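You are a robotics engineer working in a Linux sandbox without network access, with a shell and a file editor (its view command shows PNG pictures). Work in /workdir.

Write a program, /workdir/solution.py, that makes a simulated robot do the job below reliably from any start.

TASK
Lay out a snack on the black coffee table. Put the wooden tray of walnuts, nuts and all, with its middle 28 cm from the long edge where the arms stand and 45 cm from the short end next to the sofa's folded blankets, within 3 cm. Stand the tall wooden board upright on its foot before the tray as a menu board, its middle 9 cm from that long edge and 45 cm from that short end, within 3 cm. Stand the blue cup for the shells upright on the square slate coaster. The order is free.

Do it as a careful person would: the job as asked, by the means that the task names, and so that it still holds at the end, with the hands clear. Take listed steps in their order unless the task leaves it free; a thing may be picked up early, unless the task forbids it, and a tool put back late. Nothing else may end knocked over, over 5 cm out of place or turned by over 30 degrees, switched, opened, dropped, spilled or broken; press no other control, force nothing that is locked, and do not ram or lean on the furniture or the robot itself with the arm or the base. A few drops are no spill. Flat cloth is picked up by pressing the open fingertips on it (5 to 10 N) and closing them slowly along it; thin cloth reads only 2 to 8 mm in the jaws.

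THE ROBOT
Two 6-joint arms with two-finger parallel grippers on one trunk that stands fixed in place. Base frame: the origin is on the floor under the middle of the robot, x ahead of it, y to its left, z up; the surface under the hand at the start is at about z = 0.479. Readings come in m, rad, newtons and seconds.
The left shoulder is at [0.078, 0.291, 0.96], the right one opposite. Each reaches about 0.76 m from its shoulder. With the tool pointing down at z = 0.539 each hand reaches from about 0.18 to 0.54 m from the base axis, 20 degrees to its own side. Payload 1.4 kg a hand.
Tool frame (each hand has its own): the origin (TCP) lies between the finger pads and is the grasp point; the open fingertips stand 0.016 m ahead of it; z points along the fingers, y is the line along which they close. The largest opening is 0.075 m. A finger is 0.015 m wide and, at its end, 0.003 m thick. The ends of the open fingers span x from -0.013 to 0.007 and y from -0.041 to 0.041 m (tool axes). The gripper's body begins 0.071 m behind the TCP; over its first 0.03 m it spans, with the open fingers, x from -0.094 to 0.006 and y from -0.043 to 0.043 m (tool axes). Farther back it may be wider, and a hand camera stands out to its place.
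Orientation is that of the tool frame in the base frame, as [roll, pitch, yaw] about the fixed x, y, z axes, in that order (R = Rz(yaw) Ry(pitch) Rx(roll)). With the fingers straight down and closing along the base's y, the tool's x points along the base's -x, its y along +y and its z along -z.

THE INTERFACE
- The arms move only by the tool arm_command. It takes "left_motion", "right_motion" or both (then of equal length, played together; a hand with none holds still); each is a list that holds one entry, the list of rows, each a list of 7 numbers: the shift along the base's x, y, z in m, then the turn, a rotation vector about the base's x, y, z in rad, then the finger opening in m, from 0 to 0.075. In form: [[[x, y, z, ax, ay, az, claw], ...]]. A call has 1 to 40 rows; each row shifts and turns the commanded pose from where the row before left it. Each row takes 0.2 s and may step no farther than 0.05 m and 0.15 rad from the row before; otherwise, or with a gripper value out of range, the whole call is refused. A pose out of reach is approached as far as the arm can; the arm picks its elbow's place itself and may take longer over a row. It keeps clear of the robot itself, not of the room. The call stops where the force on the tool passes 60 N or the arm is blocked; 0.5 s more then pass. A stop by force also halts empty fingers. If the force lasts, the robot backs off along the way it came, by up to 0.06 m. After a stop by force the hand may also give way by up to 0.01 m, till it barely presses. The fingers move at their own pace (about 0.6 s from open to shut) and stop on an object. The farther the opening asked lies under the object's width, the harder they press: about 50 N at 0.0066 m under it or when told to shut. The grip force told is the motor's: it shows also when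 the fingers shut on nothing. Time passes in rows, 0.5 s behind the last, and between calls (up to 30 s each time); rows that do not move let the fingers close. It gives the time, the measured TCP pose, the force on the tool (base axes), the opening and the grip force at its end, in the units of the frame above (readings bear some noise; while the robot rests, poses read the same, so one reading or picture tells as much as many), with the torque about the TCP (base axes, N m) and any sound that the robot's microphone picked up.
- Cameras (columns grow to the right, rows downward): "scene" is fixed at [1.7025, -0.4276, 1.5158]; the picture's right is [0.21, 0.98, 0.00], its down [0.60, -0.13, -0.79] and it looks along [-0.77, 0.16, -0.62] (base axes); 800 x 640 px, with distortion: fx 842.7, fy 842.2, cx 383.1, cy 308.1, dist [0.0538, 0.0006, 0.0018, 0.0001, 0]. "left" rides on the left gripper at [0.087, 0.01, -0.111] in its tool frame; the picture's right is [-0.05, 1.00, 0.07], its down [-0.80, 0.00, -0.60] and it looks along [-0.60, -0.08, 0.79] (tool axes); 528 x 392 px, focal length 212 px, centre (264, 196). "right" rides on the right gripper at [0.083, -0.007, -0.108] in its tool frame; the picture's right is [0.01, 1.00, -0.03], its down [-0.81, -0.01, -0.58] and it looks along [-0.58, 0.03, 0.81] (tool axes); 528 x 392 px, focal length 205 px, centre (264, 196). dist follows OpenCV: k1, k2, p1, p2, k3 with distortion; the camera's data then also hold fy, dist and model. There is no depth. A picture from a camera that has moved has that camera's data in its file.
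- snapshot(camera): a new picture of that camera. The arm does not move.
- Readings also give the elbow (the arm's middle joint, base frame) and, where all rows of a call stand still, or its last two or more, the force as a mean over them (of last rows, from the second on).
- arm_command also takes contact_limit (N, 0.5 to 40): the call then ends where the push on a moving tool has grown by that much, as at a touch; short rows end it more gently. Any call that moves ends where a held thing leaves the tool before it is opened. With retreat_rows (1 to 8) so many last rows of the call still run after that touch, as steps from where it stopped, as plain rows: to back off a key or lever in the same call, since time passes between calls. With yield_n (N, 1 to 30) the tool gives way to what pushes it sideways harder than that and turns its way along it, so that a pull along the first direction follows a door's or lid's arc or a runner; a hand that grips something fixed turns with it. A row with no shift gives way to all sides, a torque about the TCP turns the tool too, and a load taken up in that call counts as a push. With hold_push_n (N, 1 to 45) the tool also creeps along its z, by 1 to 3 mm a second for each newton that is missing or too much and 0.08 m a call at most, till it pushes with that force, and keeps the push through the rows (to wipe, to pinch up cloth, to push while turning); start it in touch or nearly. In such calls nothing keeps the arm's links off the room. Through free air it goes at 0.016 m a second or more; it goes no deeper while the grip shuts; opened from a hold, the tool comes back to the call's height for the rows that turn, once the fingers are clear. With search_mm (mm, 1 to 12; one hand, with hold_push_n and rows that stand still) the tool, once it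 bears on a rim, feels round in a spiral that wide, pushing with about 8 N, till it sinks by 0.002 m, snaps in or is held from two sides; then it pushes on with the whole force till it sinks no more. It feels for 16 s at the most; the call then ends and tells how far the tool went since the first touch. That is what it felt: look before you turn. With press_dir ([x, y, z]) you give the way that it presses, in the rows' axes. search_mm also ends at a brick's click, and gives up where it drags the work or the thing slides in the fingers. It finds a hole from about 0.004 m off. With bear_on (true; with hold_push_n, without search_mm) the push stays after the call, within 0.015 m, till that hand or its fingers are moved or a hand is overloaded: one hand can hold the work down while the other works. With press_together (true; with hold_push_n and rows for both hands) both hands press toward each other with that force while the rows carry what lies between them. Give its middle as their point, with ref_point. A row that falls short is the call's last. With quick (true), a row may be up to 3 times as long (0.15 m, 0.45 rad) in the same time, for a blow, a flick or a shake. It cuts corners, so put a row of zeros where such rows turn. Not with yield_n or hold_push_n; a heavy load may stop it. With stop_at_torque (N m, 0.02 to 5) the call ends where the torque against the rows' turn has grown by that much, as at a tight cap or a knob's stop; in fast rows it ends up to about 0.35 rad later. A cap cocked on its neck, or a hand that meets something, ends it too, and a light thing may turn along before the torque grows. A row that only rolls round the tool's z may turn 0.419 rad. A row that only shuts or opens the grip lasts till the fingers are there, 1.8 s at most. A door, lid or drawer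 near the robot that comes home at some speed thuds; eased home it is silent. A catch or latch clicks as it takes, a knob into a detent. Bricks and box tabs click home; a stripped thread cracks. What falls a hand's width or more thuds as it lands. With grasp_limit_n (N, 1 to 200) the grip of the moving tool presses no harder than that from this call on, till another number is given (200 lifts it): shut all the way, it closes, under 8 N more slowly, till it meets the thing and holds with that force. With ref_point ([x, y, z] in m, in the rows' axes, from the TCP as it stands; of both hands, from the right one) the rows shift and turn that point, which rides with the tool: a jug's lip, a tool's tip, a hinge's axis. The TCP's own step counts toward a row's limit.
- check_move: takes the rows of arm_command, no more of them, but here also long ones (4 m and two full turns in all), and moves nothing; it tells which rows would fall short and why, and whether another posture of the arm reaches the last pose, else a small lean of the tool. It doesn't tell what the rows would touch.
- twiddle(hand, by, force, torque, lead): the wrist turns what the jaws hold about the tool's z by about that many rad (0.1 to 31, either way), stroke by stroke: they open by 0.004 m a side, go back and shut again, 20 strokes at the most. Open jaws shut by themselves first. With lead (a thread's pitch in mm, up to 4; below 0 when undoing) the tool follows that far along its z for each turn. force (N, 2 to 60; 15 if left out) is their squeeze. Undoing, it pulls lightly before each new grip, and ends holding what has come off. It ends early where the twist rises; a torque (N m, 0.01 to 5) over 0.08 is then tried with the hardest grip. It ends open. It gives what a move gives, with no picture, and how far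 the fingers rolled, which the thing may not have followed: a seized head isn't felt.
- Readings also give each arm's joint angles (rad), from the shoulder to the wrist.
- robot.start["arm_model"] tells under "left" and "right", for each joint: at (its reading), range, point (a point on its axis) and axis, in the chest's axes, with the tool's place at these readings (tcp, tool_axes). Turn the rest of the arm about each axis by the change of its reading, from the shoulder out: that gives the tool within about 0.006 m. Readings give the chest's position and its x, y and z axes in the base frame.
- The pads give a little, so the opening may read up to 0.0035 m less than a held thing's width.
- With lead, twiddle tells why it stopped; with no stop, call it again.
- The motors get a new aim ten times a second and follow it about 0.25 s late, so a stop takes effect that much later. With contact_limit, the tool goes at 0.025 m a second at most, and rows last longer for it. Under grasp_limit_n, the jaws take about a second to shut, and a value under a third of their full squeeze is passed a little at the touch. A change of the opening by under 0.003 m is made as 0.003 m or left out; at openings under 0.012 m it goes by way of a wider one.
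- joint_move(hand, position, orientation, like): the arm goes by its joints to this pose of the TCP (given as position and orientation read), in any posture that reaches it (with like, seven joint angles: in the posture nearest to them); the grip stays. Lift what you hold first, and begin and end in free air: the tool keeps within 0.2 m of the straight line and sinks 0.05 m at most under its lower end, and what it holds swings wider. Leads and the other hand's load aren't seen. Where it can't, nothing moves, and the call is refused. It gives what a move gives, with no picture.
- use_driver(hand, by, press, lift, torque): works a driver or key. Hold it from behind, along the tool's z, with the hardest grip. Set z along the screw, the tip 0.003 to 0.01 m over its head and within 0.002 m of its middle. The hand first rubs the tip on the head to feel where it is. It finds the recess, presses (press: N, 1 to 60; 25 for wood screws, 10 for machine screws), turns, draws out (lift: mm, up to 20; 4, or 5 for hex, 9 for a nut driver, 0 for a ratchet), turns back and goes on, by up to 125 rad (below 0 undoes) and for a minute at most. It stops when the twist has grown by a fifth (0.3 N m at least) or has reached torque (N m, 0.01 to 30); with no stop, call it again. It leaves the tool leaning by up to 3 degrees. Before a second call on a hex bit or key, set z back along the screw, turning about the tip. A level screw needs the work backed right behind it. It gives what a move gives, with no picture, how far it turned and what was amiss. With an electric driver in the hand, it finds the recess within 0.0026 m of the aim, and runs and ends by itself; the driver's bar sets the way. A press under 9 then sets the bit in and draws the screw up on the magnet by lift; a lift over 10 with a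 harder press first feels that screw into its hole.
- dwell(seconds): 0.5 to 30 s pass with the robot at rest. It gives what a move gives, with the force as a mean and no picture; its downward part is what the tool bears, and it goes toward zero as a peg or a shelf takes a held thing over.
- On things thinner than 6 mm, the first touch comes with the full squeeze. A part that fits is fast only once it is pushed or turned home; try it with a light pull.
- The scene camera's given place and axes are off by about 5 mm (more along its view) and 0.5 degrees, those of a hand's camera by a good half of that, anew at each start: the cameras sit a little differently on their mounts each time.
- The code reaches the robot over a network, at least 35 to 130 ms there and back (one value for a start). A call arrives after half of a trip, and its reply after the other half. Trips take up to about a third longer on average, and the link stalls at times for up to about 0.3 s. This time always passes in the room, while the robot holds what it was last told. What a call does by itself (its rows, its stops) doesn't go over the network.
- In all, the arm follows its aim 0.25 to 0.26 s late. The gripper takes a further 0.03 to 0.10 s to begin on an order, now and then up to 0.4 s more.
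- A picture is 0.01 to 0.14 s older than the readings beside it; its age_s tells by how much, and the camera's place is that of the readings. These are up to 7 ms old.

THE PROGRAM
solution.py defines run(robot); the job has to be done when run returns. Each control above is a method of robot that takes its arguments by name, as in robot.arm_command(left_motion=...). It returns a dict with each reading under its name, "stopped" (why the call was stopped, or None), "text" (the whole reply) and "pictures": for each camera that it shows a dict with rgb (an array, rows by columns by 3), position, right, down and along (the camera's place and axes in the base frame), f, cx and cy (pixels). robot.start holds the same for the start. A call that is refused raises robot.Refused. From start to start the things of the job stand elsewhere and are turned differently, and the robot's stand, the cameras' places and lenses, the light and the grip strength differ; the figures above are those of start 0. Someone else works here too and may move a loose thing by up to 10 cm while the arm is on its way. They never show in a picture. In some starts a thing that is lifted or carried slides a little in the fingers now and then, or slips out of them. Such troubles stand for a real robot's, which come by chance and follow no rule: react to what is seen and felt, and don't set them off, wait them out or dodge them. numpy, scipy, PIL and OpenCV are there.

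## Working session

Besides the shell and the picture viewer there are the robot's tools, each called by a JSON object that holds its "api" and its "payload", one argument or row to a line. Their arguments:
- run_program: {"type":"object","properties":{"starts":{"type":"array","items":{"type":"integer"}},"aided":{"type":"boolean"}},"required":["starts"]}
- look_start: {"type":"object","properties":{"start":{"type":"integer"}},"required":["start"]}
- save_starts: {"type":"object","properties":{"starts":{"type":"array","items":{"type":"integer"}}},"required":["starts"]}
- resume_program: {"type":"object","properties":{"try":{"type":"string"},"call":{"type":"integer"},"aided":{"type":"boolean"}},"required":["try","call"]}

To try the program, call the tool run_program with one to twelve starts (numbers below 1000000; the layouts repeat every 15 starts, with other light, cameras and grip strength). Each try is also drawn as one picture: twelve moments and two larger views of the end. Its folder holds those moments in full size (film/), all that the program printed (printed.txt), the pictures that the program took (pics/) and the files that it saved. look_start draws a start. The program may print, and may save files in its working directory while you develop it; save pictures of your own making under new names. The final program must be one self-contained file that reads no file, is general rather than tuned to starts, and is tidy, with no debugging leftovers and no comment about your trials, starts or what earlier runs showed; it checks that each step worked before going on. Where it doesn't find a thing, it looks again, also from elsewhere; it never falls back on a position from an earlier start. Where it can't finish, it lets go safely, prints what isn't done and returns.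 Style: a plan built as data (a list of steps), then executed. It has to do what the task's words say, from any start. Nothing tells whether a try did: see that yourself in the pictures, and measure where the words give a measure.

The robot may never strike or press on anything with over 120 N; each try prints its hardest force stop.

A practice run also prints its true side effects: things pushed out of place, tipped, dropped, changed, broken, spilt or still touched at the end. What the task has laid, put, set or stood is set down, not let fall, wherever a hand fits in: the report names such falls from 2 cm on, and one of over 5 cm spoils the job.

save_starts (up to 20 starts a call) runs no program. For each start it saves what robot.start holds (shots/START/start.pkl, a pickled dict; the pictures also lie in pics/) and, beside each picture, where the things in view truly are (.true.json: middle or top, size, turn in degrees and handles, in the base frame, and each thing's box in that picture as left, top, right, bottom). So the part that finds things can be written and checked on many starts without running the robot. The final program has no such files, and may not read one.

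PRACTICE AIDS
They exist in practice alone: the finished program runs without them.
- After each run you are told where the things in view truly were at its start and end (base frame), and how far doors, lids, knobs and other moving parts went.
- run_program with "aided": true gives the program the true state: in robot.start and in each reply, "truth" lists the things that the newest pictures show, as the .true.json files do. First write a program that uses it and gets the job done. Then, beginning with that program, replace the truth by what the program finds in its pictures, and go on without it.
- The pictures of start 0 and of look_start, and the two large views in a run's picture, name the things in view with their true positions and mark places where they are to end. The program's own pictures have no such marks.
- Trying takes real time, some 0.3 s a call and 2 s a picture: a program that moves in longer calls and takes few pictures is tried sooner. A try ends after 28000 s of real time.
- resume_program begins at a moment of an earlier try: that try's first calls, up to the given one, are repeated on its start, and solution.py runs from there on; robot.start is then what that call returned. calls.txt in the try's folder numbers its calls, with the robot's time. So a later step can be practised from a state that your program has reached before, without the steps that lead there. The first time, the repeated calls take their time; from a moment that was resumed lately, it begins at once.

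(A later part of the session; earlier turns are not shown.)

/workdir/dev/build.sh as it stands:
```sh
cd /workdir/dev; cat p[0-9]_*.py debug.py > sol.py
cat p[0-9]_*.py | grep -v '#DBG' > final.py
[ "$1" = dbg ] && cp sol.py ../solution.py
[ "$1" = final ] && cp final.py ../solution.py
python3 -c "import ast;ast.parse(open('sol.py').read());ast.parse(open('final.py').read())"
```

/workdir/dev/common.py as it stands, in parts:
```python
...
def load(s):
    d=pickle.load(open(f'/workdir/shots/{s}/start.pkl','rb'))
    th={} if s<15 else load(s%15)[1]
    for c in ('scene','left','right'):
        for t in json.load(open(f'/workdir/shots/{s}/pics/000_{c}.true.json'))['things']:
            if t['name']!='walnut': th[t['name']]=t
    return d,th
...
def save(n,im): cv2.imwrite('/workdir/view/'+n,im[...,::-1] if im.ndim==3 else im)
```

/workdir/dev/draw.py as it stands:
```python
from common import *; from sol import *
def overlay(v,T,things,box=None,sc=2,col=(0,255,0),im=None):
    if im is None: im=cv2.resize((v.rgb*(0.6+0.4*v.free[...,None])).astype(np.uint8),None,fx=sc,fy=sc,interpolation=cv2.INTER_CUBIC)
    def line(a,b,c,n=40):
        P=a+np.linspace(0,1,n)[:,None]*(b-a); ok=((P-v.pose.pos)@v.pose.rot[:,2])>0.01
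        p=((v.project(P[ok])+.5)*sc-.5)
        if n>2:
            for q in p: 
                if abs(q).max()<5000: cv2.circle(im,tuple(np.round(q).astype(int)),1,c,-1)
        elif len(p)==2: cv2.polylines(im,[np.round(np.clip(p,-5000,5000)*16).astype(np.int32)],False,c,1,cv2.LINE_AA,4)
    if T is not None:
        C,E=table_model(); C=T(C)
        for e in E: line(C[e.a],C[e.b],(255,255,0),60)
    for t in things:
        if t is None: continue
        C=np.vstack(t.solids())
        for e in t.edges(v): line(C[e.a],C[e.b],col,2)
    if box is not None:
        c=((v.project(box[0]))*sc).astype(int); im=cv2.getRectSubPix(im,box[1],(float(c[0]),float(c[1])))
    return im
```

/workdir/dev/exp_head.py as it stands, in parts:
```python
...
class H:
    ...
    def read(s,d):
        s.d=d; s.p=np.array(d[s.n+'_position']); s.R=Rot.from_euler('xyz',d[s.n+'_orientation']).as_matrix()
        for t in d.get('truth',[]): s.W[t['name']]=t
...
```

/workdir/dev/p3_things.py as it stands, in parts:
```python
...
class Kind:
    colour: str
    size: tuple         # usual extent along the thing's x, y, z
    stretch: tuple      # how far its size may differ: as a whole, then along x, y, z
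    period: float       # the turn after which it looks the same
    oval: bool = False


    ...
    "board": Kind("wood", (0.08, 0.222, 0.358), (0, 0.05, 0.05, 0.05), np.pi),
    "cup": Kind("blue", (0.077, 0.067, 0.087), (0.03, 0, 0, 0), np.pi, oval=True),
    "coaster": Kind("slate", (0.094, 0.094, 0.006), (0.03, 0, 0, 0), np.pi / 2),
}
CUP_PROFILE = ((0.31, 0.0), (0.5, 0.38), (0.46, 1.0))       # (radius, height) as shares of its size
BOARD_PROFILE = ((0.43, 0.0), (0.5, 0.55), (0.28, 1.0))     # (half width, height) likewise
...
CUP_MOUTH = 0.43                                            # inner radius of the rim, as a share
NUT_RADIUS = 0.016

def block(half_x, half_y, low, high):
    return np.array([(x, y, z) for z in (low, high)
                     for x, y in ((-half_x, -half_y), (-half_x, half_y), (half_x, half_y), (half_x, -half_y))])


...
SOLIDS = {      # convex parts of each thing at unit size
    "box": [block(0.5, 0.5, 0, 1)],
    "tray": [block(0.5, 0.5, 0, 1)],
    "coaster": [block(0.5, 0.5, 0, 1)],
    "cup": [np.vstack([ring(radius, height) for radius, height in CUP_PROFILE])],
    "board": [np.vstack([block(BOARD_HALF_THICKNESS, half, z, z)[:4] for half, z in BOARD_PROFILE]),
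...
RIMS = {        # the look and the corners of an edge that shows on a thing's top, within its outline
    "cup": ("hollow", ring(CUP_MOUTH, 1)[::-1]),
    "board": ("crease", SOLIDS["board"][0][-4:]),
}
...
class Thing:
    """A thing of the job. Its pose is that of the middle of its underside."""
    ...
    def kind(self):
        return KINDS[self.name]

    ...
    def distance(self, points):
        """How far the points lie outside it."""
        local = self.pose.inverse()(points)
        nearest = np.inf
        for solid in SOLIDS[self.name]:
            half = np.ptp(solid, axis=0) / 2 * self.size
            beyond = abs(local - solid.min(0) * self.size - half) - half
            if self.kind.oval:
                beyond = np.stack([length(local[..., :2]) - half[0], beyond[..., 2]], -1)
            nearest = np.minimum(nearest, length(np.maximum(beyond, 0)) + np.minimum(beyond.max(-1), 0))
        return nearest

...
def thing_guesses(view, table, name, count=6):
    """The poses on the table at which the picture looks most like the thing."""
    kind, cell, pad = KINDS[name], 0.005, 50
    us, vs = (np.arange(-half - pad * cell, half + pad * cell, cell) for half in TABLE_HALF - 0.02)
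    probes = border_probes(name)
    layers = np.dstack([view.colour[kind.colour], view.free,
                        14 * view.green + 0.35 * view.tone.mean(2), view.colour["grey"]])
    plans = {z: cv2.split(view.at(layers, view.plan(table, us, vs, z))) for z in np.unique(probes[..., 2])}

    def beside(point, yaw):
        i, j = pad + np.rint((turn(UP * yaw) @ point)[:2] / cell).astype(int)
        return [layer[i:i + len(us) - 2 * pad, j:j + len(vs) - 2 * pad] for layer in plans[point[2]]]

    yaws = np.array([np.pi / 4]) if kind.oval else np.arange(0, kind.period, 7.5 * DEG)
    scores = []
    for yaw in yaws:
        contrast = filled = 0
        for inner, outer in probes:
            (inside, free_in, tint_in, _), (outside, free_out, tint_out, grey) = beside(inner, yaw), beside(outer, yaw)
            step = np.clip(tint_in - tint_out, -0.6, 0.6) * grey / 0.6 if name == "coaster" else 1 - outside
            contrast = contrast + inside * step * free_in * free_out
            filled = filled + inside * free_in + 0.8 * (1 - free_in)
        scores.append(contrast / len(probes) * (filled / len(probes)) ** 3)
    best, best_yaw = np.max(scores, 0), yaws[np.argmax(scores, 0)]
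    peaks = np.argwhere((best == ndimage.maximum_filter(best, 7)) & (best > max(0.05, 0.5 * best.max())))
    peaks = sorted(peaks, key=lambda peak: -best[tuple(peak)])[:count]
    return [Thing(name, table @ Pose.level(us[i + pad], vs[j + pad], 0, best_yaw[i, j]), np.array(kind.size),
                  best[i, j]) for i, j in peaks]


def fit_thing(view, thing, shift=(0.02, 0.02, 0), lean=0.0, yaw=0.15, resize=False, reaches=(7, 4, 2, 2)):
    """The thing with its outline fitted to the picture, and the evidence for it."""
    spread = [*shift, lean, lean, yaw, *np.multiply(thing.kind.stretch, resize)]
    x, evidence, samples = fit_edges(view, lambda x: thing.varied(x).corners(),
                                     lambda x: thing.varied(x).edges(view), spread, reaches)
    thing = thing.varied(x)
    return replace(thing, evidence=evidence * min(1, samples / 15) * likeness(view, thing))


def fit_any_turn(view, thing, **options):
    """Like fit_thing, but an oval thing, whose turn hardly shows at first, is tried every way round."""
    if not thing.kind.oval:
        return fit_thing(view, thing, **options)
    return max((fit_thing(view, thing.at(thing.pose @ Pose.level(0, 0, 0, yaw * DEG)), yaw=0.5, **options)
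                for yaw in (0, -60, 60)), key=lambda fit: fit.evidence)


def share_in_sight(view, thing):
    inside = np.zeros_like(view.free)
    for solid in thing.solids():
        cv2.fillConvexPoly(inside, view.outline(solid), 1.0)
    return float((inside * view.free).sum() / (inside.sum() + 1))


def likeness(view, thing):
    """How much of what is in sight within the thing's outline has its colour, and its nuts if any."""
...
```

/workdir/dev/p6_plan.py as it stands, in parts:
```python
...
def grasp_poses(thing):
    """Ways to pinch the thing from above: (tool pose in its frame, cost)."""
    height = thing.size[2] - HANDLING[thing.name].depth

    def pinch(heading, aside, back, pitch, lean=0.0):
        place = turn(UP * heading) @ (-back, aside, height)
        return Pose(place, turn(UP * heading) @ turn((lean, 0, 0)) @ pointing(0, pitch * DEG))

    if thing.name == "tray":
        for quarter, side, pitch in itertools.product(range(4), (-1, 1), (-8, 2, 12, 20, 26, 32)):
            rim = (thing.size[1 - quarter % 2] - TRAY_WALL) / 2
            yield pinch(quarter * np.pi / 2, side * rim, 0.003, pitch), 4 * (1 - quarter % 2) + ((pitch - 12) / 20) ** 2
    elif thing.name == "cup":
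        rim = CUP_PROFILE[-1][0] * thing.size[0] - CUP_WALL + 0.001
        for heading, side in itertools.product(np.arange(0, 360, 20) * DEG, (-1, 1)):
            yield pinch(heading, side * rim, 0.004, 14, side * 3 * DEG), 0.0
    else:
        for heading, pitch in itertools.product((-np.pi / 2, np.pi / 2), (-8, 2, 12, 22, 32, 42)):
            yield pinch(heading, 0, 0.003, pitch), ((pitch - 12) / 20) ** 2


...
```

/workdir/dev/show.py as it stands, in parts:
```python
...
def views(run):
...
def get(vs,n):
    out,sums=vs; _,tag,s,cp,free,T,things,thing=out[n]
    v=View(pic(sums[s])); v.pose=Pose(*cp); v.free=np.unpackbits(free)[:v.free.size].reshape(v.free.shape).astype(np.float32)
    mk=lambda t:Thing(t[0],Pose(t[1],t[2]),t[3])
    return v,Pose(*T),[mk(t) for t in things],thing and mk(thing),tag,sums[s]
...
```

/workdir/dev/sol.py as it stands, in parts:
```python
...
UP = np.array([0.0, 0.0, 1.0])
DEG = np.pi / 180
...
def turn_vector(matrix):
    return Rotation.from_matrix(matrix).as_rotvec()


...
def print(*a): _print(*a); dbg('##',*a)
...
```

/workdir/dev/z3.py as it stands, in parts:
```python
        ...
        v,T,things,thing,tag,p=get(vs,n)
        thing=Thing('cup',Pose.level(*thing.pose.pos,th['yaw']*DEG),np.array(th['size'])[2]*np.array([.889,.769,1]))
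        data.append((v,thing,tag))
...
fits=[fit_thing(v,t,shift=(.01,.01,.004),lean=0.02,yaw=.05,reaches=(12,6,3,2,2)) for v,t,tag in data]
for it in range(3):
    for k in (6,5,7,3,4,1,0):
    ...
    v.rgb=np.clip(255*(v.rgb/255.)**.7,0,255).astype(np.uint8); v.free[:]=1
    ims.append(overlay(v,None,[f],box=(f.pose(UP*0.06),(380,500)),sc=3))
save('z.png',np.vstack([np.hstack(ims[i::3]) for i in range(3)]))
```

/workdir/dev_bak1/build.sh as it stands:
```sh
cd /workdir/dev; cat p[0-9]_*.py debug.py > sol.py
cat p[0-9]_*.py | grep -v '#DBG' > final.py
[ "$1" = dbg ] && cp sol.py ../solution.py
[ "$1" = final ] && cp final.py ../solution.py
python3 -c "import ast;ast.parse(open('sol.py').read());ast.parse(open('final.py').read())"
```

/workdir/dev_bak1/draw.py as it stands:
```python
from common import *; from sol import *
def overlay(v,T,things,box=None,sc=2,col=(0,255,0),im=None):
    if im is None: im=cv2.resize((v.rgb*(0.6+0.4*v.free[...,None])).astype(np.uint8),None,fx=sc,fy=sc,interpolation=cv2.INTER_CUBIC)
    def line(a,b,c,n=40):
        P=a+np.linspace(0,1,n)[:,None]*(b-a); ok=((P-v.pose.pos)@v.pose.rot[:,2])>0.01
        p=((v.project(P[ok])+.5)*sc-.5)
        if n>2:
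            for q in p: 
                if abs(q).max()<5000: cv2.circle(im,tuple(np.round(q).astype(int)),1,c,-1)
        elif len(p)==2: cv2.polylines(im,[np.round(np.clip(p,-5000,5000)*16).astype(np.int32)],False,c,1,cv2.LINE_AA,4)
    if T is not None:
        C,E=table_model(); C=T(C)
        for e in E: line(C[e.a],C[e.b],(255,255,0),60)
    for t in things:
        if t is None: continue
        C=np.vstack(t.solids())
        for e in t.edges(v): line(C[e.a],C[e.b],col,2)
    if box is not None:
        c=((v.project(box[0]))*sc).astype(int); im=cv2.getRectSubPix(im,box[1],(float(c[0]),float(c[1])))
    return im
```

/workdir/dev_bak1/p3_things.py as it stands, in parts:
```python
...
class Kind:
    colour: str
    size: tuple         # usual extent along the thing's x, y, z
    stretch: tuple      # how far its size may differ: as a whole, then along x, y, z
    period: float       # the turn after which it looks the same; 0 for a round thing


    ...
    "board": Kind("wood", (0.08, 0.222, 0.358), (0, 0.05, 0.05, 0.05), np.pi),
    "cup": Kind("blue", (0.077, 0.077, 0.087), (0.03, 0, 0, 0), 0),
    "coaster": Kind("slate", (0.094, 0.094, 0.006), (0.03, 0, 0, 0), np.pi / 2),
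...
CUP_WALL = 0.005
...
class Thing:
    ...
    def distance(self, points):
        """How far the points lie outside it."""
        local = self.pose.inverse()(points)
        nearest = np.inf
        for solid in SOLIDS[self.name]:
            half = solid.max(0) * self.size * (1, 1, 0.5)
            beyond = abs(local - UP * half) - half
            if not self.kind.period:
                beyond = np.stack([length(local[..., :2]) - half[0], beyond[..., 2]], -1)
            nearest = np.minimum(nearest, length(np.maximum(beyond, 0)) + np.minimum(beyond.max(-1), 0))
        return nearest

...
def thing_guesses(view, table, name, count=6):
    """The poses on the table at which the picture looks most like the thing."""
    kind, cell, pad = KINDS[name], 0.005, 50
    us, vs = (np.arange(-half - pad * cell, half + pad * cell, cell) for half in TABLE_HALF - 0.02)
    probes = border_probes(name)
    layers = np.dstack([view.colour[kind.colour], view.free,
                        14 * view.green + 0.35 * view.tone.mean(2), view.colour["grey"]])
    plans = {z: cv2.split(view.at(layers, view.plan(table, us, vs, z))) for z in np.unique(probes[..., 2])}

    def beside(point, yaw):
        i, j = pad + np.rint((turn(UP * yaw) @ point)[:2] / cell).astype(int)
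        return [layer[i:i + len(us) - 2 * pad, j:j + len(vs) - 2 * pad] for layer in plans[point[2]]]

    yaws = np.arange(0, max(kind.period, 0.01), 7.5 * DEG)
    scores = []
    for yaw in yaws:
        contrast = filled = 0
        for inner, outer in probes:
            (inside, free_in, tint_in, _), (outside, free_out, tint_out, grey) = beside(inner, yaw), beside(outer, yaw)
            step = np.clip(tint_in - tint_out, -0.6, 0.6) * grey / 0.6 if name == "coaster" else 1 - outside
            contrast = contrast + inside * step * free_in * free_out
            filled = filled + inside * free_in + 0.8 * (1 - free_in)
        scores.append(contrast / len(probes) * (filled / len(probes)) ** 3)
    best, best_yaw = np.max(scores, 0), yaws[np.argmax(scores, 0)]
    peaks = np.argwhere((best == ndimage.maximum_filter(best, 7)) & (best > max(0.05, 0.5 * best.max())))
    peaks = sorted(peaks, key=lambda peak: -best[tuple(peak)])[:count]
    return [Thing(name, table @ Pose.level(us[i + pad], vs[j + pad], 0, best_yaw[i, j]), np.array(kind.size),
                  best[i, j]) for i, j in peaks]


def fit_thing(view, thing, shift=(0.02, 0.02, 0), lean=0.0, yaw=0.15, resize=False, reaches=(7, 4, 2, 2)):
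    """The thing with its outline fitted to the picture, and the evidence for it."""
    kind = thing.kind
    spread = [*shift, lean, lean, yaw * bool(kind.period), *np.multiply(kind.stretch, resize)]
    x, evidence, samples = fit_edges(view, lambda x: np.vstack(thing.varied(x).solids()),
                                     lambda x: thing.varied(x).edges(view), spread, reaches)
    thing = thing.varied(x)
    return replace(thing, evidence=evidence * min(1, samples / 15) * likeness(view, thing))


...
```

View /workdir/view/z.png

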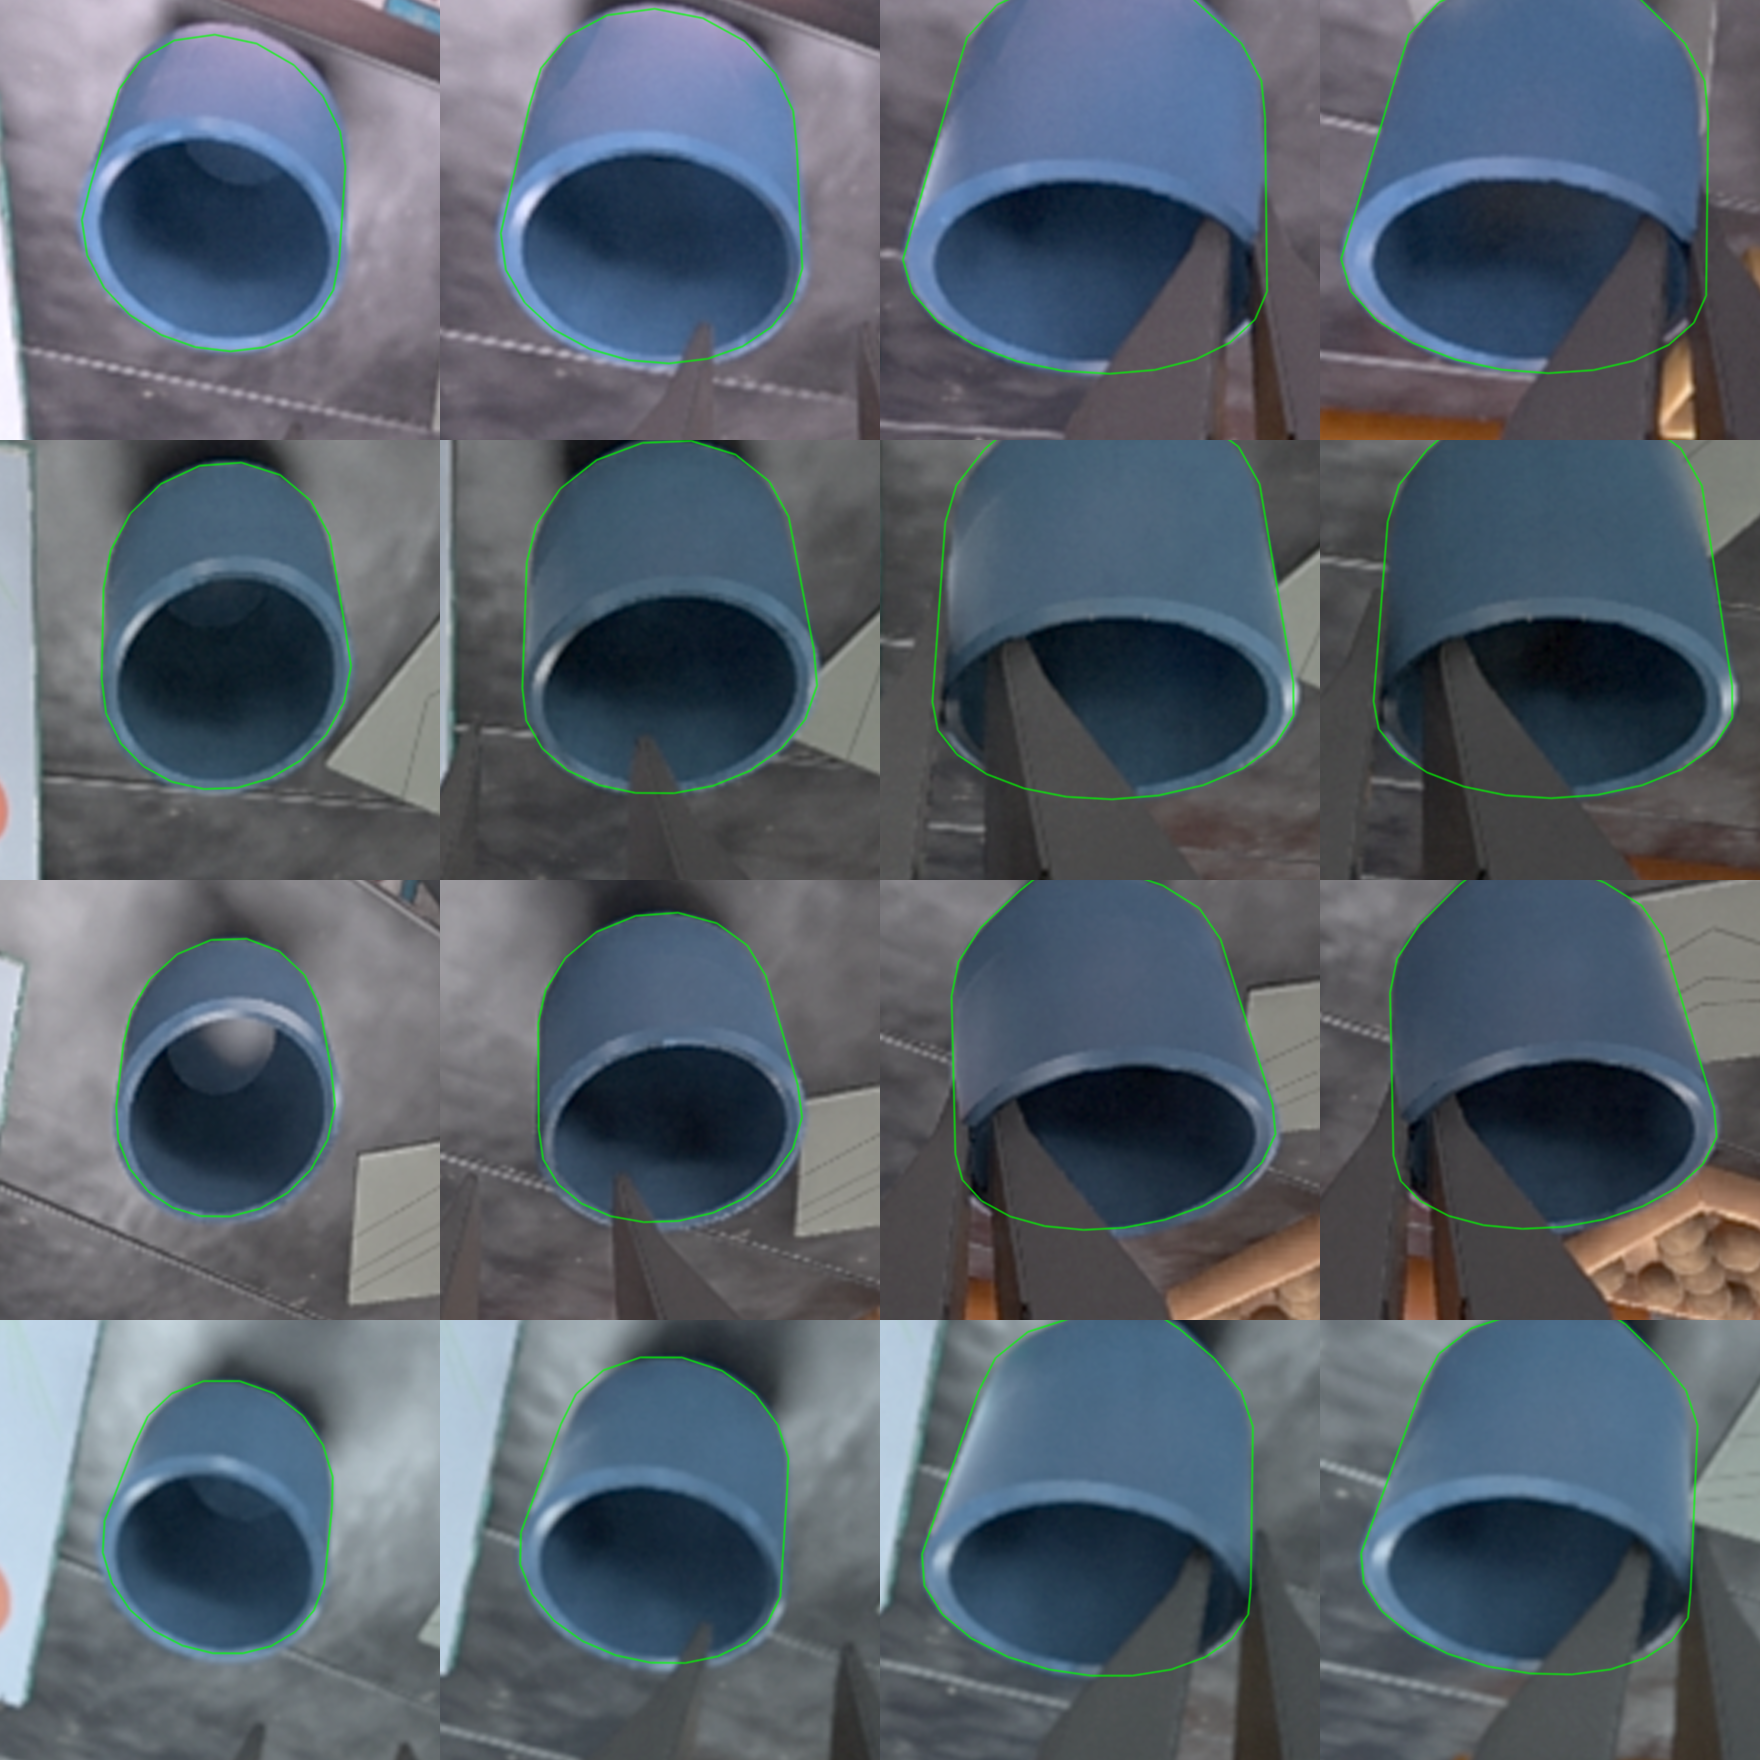

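```bash
cd /workdir/dev && sed -i 's/C=np.vstack(t.solids())/C=t.corners()/' draw.py && sed -i 's/(380,500)),sc=3)/(300,400)),sc=2.4)/' z3.py && python3 z3.py
```

```text
[322. 428. 150. 506. 360. 491. 430. 990.] 0.403944370033716
[ 328.  416.  150.  506.  360.  491.  430. 1002.] 0.4047058511525041
[ 328.  410.  150.  506.  360.  491.  430. 1002.] 0.41018251317513615
sight [-1.8  1.3  0. ] [-0.  -0.1 -1.2] 0.38 0.9
sight [-1.3  1.7 -0.7] [-0.2 -0.2  1.7] 0.37 0.92
held [-1.2  1.   1.5] [ 0.3 -1.2  2.9] 0.51 0.95
sight [-1.2  0.7  0.9] [-0.1  0.1  0.7] 0.41 0.96
sight [-1.6  0.6 -0.5] [-0.5  0.5  2.4] 0.41 0.97
held [ 0.3  3.2 -1.1] [0.2 1.3 2.1] 0.47 0.96
sight [-0.4  0.7  0.1] [-0.1 -0.  -0.9] 0.36 0.91
sight [-1.8  0.5 -0.2] [-0.1  0.4 -3.2] 0.36 0.87
held [-0.3 -0.   0. ] [ 0.4  0.4 -1.2] 0.37 0.92
sight [0.4 0.4 0.4] [-0.   0.  -0.9] 0.35 0.87
sight [ 0.1 -0.1  2. ] [-0.3  0.6 -0.6] 0.37 0.91
held [-0.9  8.  -0.8] [-0.7 -0.1 -1.4] 0.37 0.82
sight [ 0.3 -0.2  0.1] [ 0.   0.6 -1.4] 0.47 0.97
sight [0.2 0.8 0. ] [ 0.1  0.5 -0.9] 0.46 0.96
held [ 0.6  0.7 -1.4] [-0.   1.4  1.3] 0.43 0.96
```

View /workdir/view/z.png

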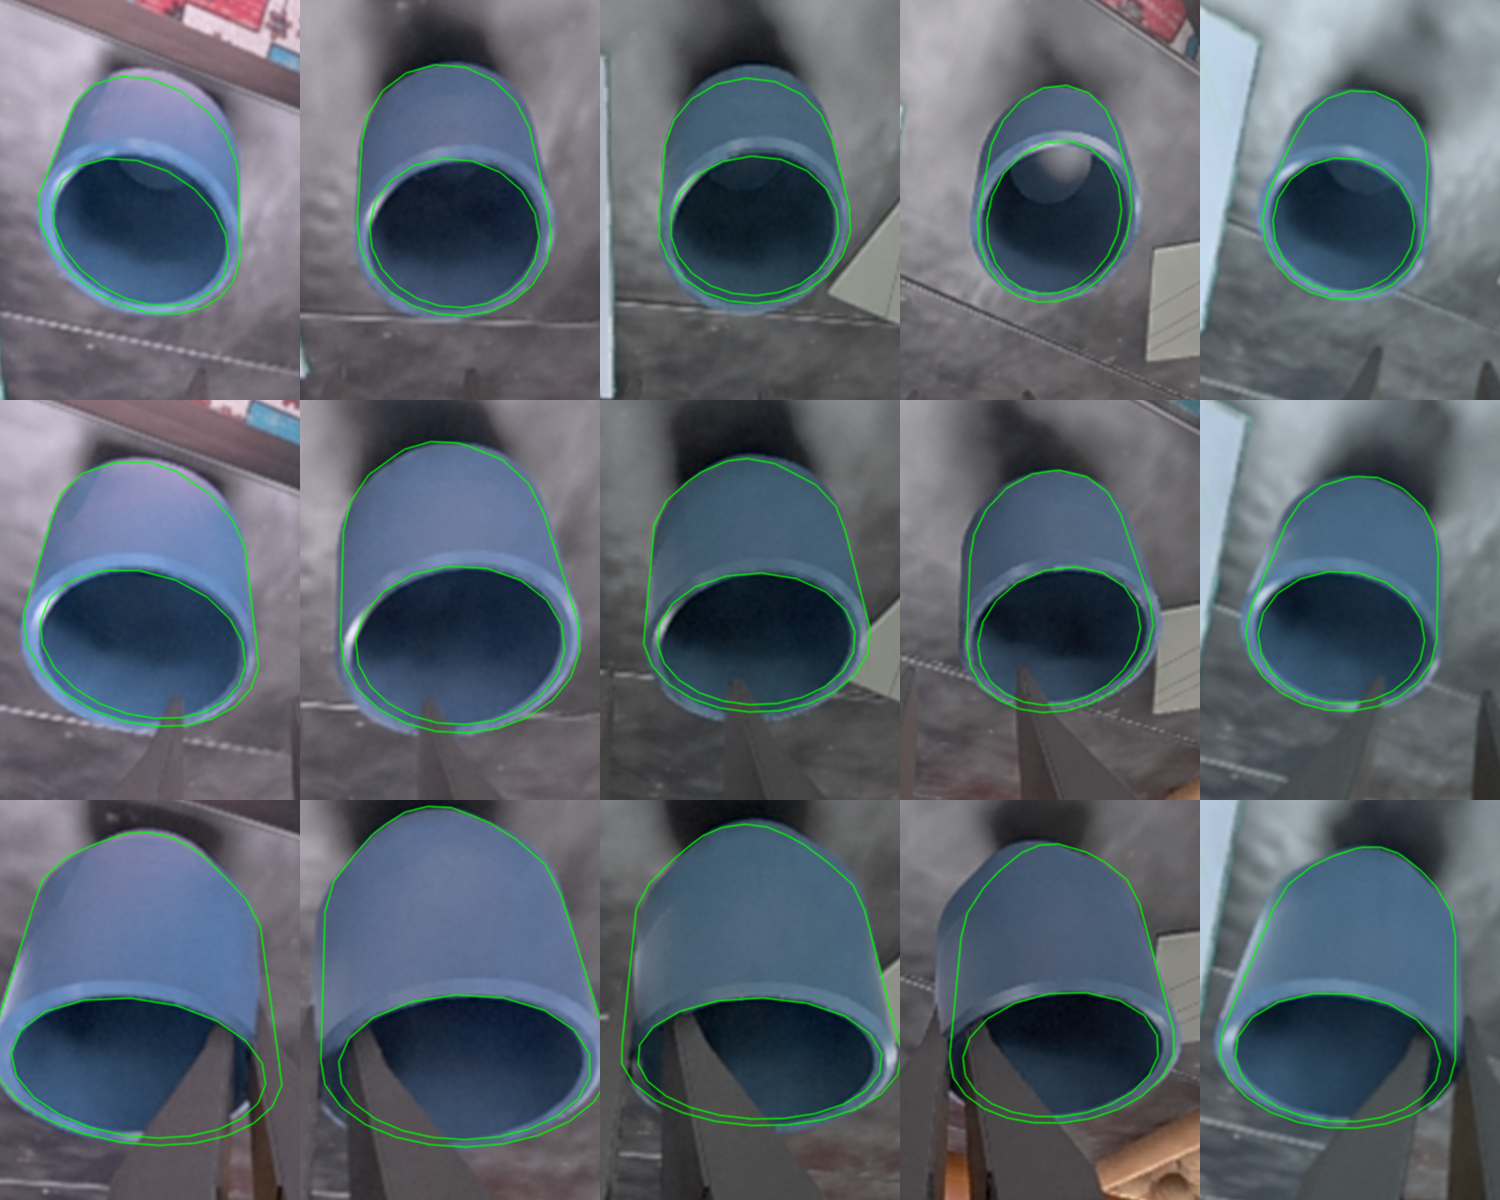

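```bash
cd /workdir/dev && sed -i 's/\[.889,.769,1\]/[.889,.889,1]/; s/P=np.array(\[.*/P=np.array([.31,.42,.15,.5,.38,.47,.41,1.])/; s/for it in range(3)/for it in range(5)/' z3.py && python3 z3.py
```

```text
[ 298.  420.  150.  494.  340.  470.  410. 1006.] 0.5419713255123583
[ 286.  420.  150.  494.  340.  470.  410. 1006.] 0.5420271567718813
[ 274.  420.  150.  494.  340.  470.  410. 1006.] 0.5420271567718813
[ 262.  420.  150.  494.  340.  470.  410. 1006.] 0.5420271567718813
[ 250.  420.  150.  494.  340.  470.  410. 1006.] 0.5420271567718813
sight [-1.8  0.5 -0.7] [-0.1 -0.1 -1.5] 0.54 0.88
sight [ 0.9  0.5 -0.8] [-0.1 -0.4  0.9] 0.54 0.91
held [ 3.8  0.  -3.4] [ 0.9 -0.4  0. ] 0.59 0.95
sight [0.9 0.1 0. ] [-0.3  0.1 -0.1] 0.6 0.95
sight [ 1.7 -0.3 -1.5] [-0.1 -0.2 -0.6] 0.6 0.95
held [ 3.9  1.2 -2.1] [0.5 0.5 1.2] 0.6 0.96
sight [-0.9 -0.3  2.3] [-0.3  0.5 -0.1] 0.56 0.92
sight [0.4 0.3 1. ] [-0.1  0.1  0.4] 0.52 0.88
held [1.7 0.9 0.2] [0.9 0.7 0.1] 0.53 0.93
sight [0.2 0.3 0.9] [-0.4  0.2 -0.6] 0.5 0.85
sight [1.  0.5 0.9] [-0.2  0.2 -0.3] 0.56 0.88
held [-1.   4.2  0.2] [-0.6 -0.6  0.7] 0.39 0.81
sight [ 1.3  0.7 -0.5] [0.2 0.1 0.8] 0.56 0.93
sight [ 2.4  1.6 -1.5] [ 0.  -0.2  0.6] 0.53 0.92
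held [ 2.2  2.5 -2.2] [-0.2  0.6  0.4] 0.47 0.92
```

View /workdir/view/z.png

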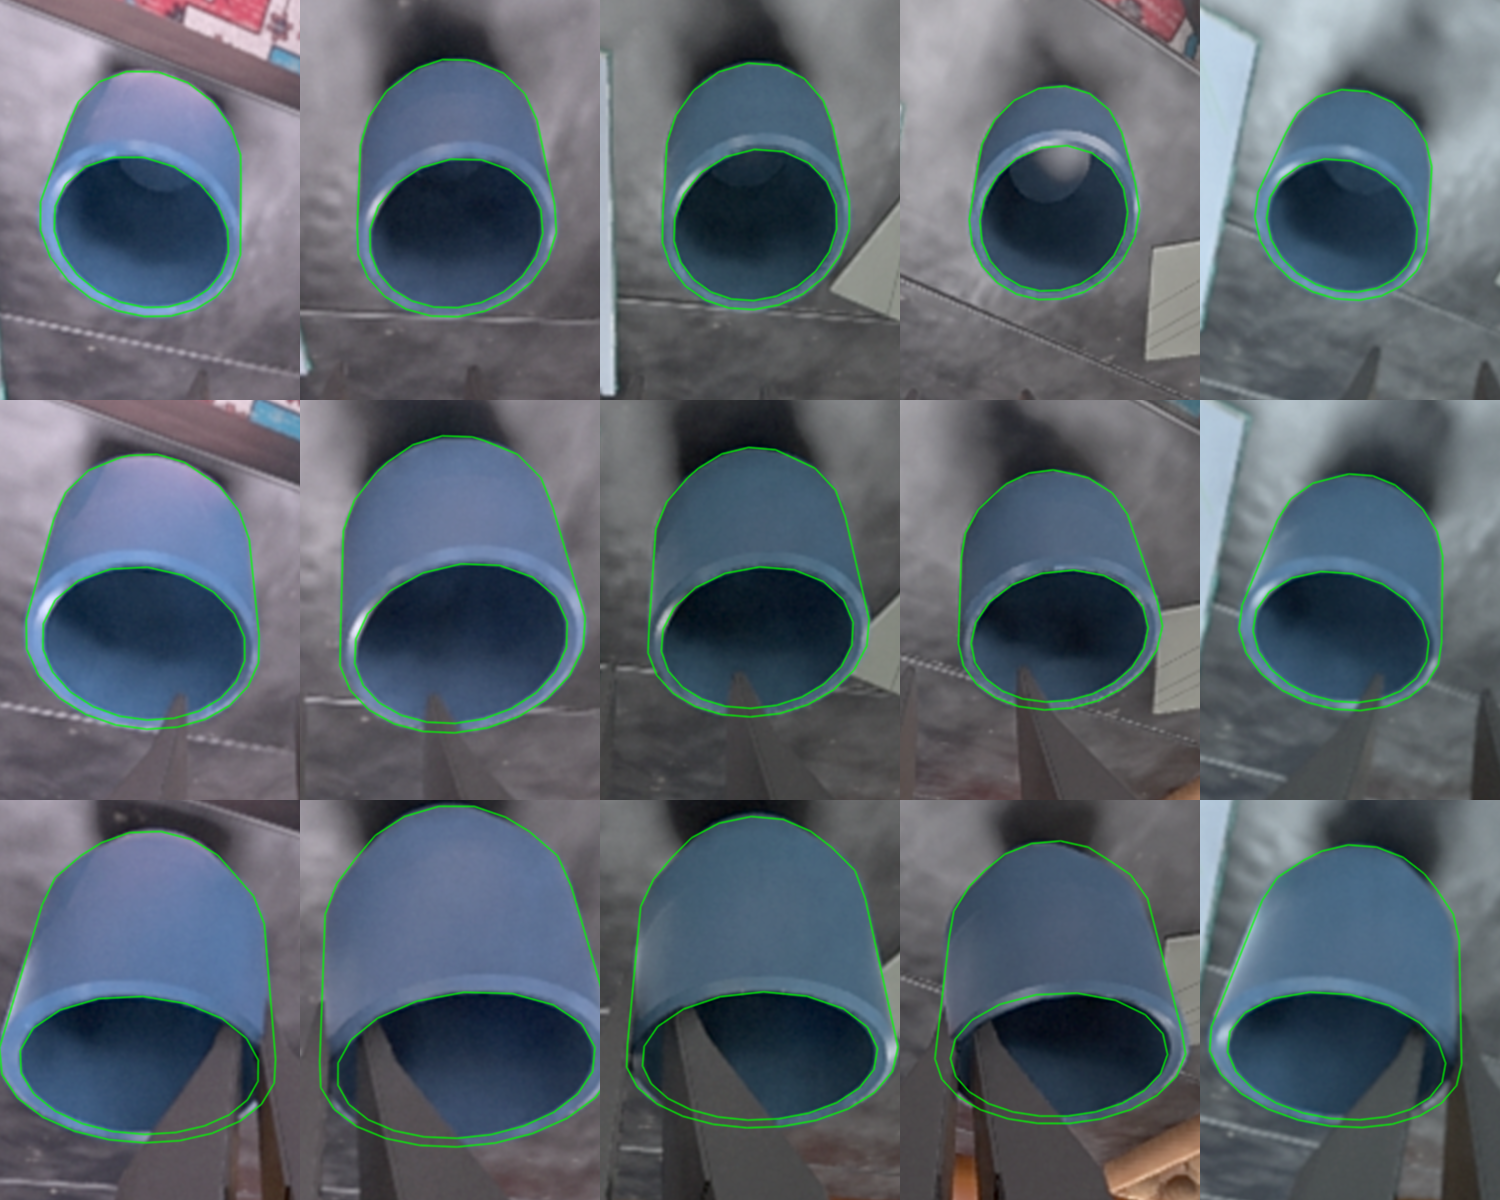

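```bash
cd /workdir/dev && python3 - <<'E'
s=open('p3_things.py').read()
s=s.replace('''    period: float       # the turn after which it looks the same
    oval: bool = False
''','''    period: float       # the turn after which it looks the same; 0 for a round thing
''')
s=s.replace('''Kind("blue", (0.077, 0.067, 0.087), (0.03, 0, 0, 0), np.pi, oval=True)''','''Kind("blue", (0.077, 0.077, 0.087), (0.03, 0, 0, 0), 0)''')
s=s.replace("if self.kind.oval:","if not self.kind.period:")
s=s.replace("yaws = np.array([np.pi / 4]) if kind.oval else np.arange(0, kind.period, 7.5 * DEG)","yaws = np.arange(0, max(kind.period, 0.01), 7.5 * DEG)")
s=s.replace('''    spread = [*shift, lean, lean, yaw, *np.multiply(thing.kind.stretch, resize)]''','''    kind = thing.kind
    spread = [*shift, lean, lean, yaw * bool(kind.period), *np.multiply(kind.stretch, resize)]''')
s=s[:s.index("def fit_any_turn")]+s[s.index("def share_in_sight"):]
s=s.replace("fit_any_turn","fit_thing")
a=s.index("CUP_PROFILE ="); b=s.index("NUT_RADIUS =")
s=s[:a]+'''# Shapes, as shares of the thing's size.
CUP_PROFILE = ((0.31, 0.0), (0.42, 0.15), (0.495, 0.34), (0.47, 1.0))       # (radius, height)
CUP_MOUTH = 0.41                                                            # inner radius of the rim
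BOARD_PROFILE = ((0.43, 0.0), (0.5, 0.55), (0.28, 1.0))                     # (half width, height)
BOARD_HALF_THICKNESS = 0.125
BOARD_FOOT = (0.375, 0.034)                                                 # half length and height

TRAY_WALL = 0.006
'''+s[b:]
s=s.replace("}\n# Shapes","}\n\n# Shapes")
open('p3_things.py','w').write(s)
s=open('p6_plan.py').read()
s=s.replace("rim = CUP_PROFILE[-1][0] * thing.size[0] - CUP_WALL + 0.001","rim = (CUP_PROFILE[-1][0] + CUP_MOUTH) / 2 * thing.size[0]")
open('p6_plan.py','w').write(s)
E
sh build.sh; cat > z4.py <<'E'
from show import *
data=[]
for run,s in (('008_start1',1),('008_start5',5),('008_start10',10),('008_start13',13)):
    vs=views(run); th=load(s)[1]['bread board on its foot']; size=np.array(th['size'])[[1,0,2]]
    ns=[n for n,r in vs[0].items() if r[7] and r[7][0]=='board'][:3]
    for n in [2,max(vs[0])]+ns:
        v,T,things,thing,tag,p=get(vs,n)
        thing=[t for t in things if t.name=='board'][0] if tag!='sight' else thing
        data.append((v,Thing('board',thing.pose,size),tag))
def setp(P):
    prof=((P[0],0),(P[1],P[2]),(P[3],P[4])); h=P[5]
    SOLIDS['board']=[np.vstack([block(h,half,z,z)[:4] for half,z in prof])]+[block((P[8]-h)/2,P[6],0,P[7])+(sd*(P[8]+h)/2,0,0) for sd in(-1,1)]
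    RIMS['board']=('crease',SOLIDS['board'][0][-4:])
P=np.array([.42,.49,.55,.275,1,.125,.365,.034,.5])
setp(P)
def F(v,t,tag,r): return fit_thing(v,t,shift=(.01,.01,.002*(tag!='review')),lean=0.005*(tag!='review'),yaw=.05,reaches=r)
for it in range(4):
    fits=[F(v,t,tag,(12,6,3,2,2)) for v,t,tag in data]
    for k in range(9):
        sc=[]
        ds=np.array([0,-2,-1,1,2])*[.005,.005,.01,.004,.003,.003,.005,.002,.01][k]
        for d in ds:
            Q=P.copy(); Q[k]+=d; setp(Q)
            sc.append(np.mean([F(v,t,tag,(2,)).evidence for (v,_,tag),t in zip(data,fits)]))
        P[k]+=ds[np.argmax(sc)]
    setp(P); print(P*1000,max(sc))
ims=[]
for (v,t,tag),f in zip(data,fits):
    print(tag,(f.pose.pos-t.pose.pos)*1000,turn_vector(f.pose.rot@t.pose.rot.T)/DEG,round(f.evidence,2),round(likeness(v,f),2))
    v.free[:]=1
    ims.append(overlay(v,None,[f],box=(f.pose(UP*0.17),(300,440)),sc=2) if tag=='review' else overlay(v,None,[f],sc=1.6)[:440,272:572])
save('z.png',np.vstack([np.hstack(ims[i*5:i*5+5]) for i in range(4)]))
E
time python3 z4.py
```

```text
[ 415.  500.  560.  279. 1000.  119.  360.   30.  490.] 0.5556971352713107
[ 415.  500.  570.  279. 1000.  116.  365.   30.  490.] 0.5668303024556476
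[ 415.  500.  550.  279. 1000.  116.  365.   28.  490.] 0.5705080082323691
[ 415.  500.  550.  279. 1000.  116.  365.   28.  490.] 0.5651557480449723
review [-4.1  2.3  0. ] [0.  0.  0.2] 0.61 0.99
review [-2.8  0.   0. ] [0.  0.  0.1] 0.59 0.98
sight [-0.2  0.3 -0.8] [ 0.1 -0.   0.1] 0.5 0.99
sight [-0.3  0.3  0.3] [ 0.1 -0.  -0. ] 0.52 0.99
held [-0.5 -0.1 -1.9] [ 0.  -0.   0.1] 0.46 0.99
review [ 1.6 -0.7 -0. ] [ 0.   0.  -0.1] 0.57 0.99
review [2.5 1.1 0. ] [0.  0.  0.3] 0.65 1.0
sight [-0.  -0.1 -0.1] [-0.   0.   0.3] 0.46 0.98
sight [-1.3  0.1 -0.1] [-0.  0. -0.] 0.57 0.98
held [-4.1  0.9 -3.6] [ 0.1 -0.1  0.1] 0.6 0.97
review [ 0.9 -1.2  0. ] [ 0.   0.  -2.3] 0.65 0.99
review [ 2.8 -1.4  0. ] [0. 0. 2.] 0.64 1.0
sight [-2.6 -0.4 -0.2] [-0.1  0.1  0.1] 0.56 0.99
sight [-1.9 -0.3 -2.2] [-0.   0.  -0.3] 0.63 0.99
held [-1.9 -0.4 -2.3] [ 0.  -0.1 -0.4] 0.64 0.96
review [-0.7  0.   0. ] [0.  0.  0.1] 0.53 0.97
review [0.3 0.1 0. ] [ 0.   0.  -0.1] 0.49 0.96
sight [-12.3   2.8   1.5] [0.3 0.  0. ] 0.55 0.99
sight [-13.1   3.1   1.3] [ 0.4 -0.1  0. ] 0.63 0.99
held [-0.1  2.5  1.9] [0.3 0.  1.2] 0.45 0.99
real	0m24.047s
user	0m23.347s
sys	0m0.438s
```

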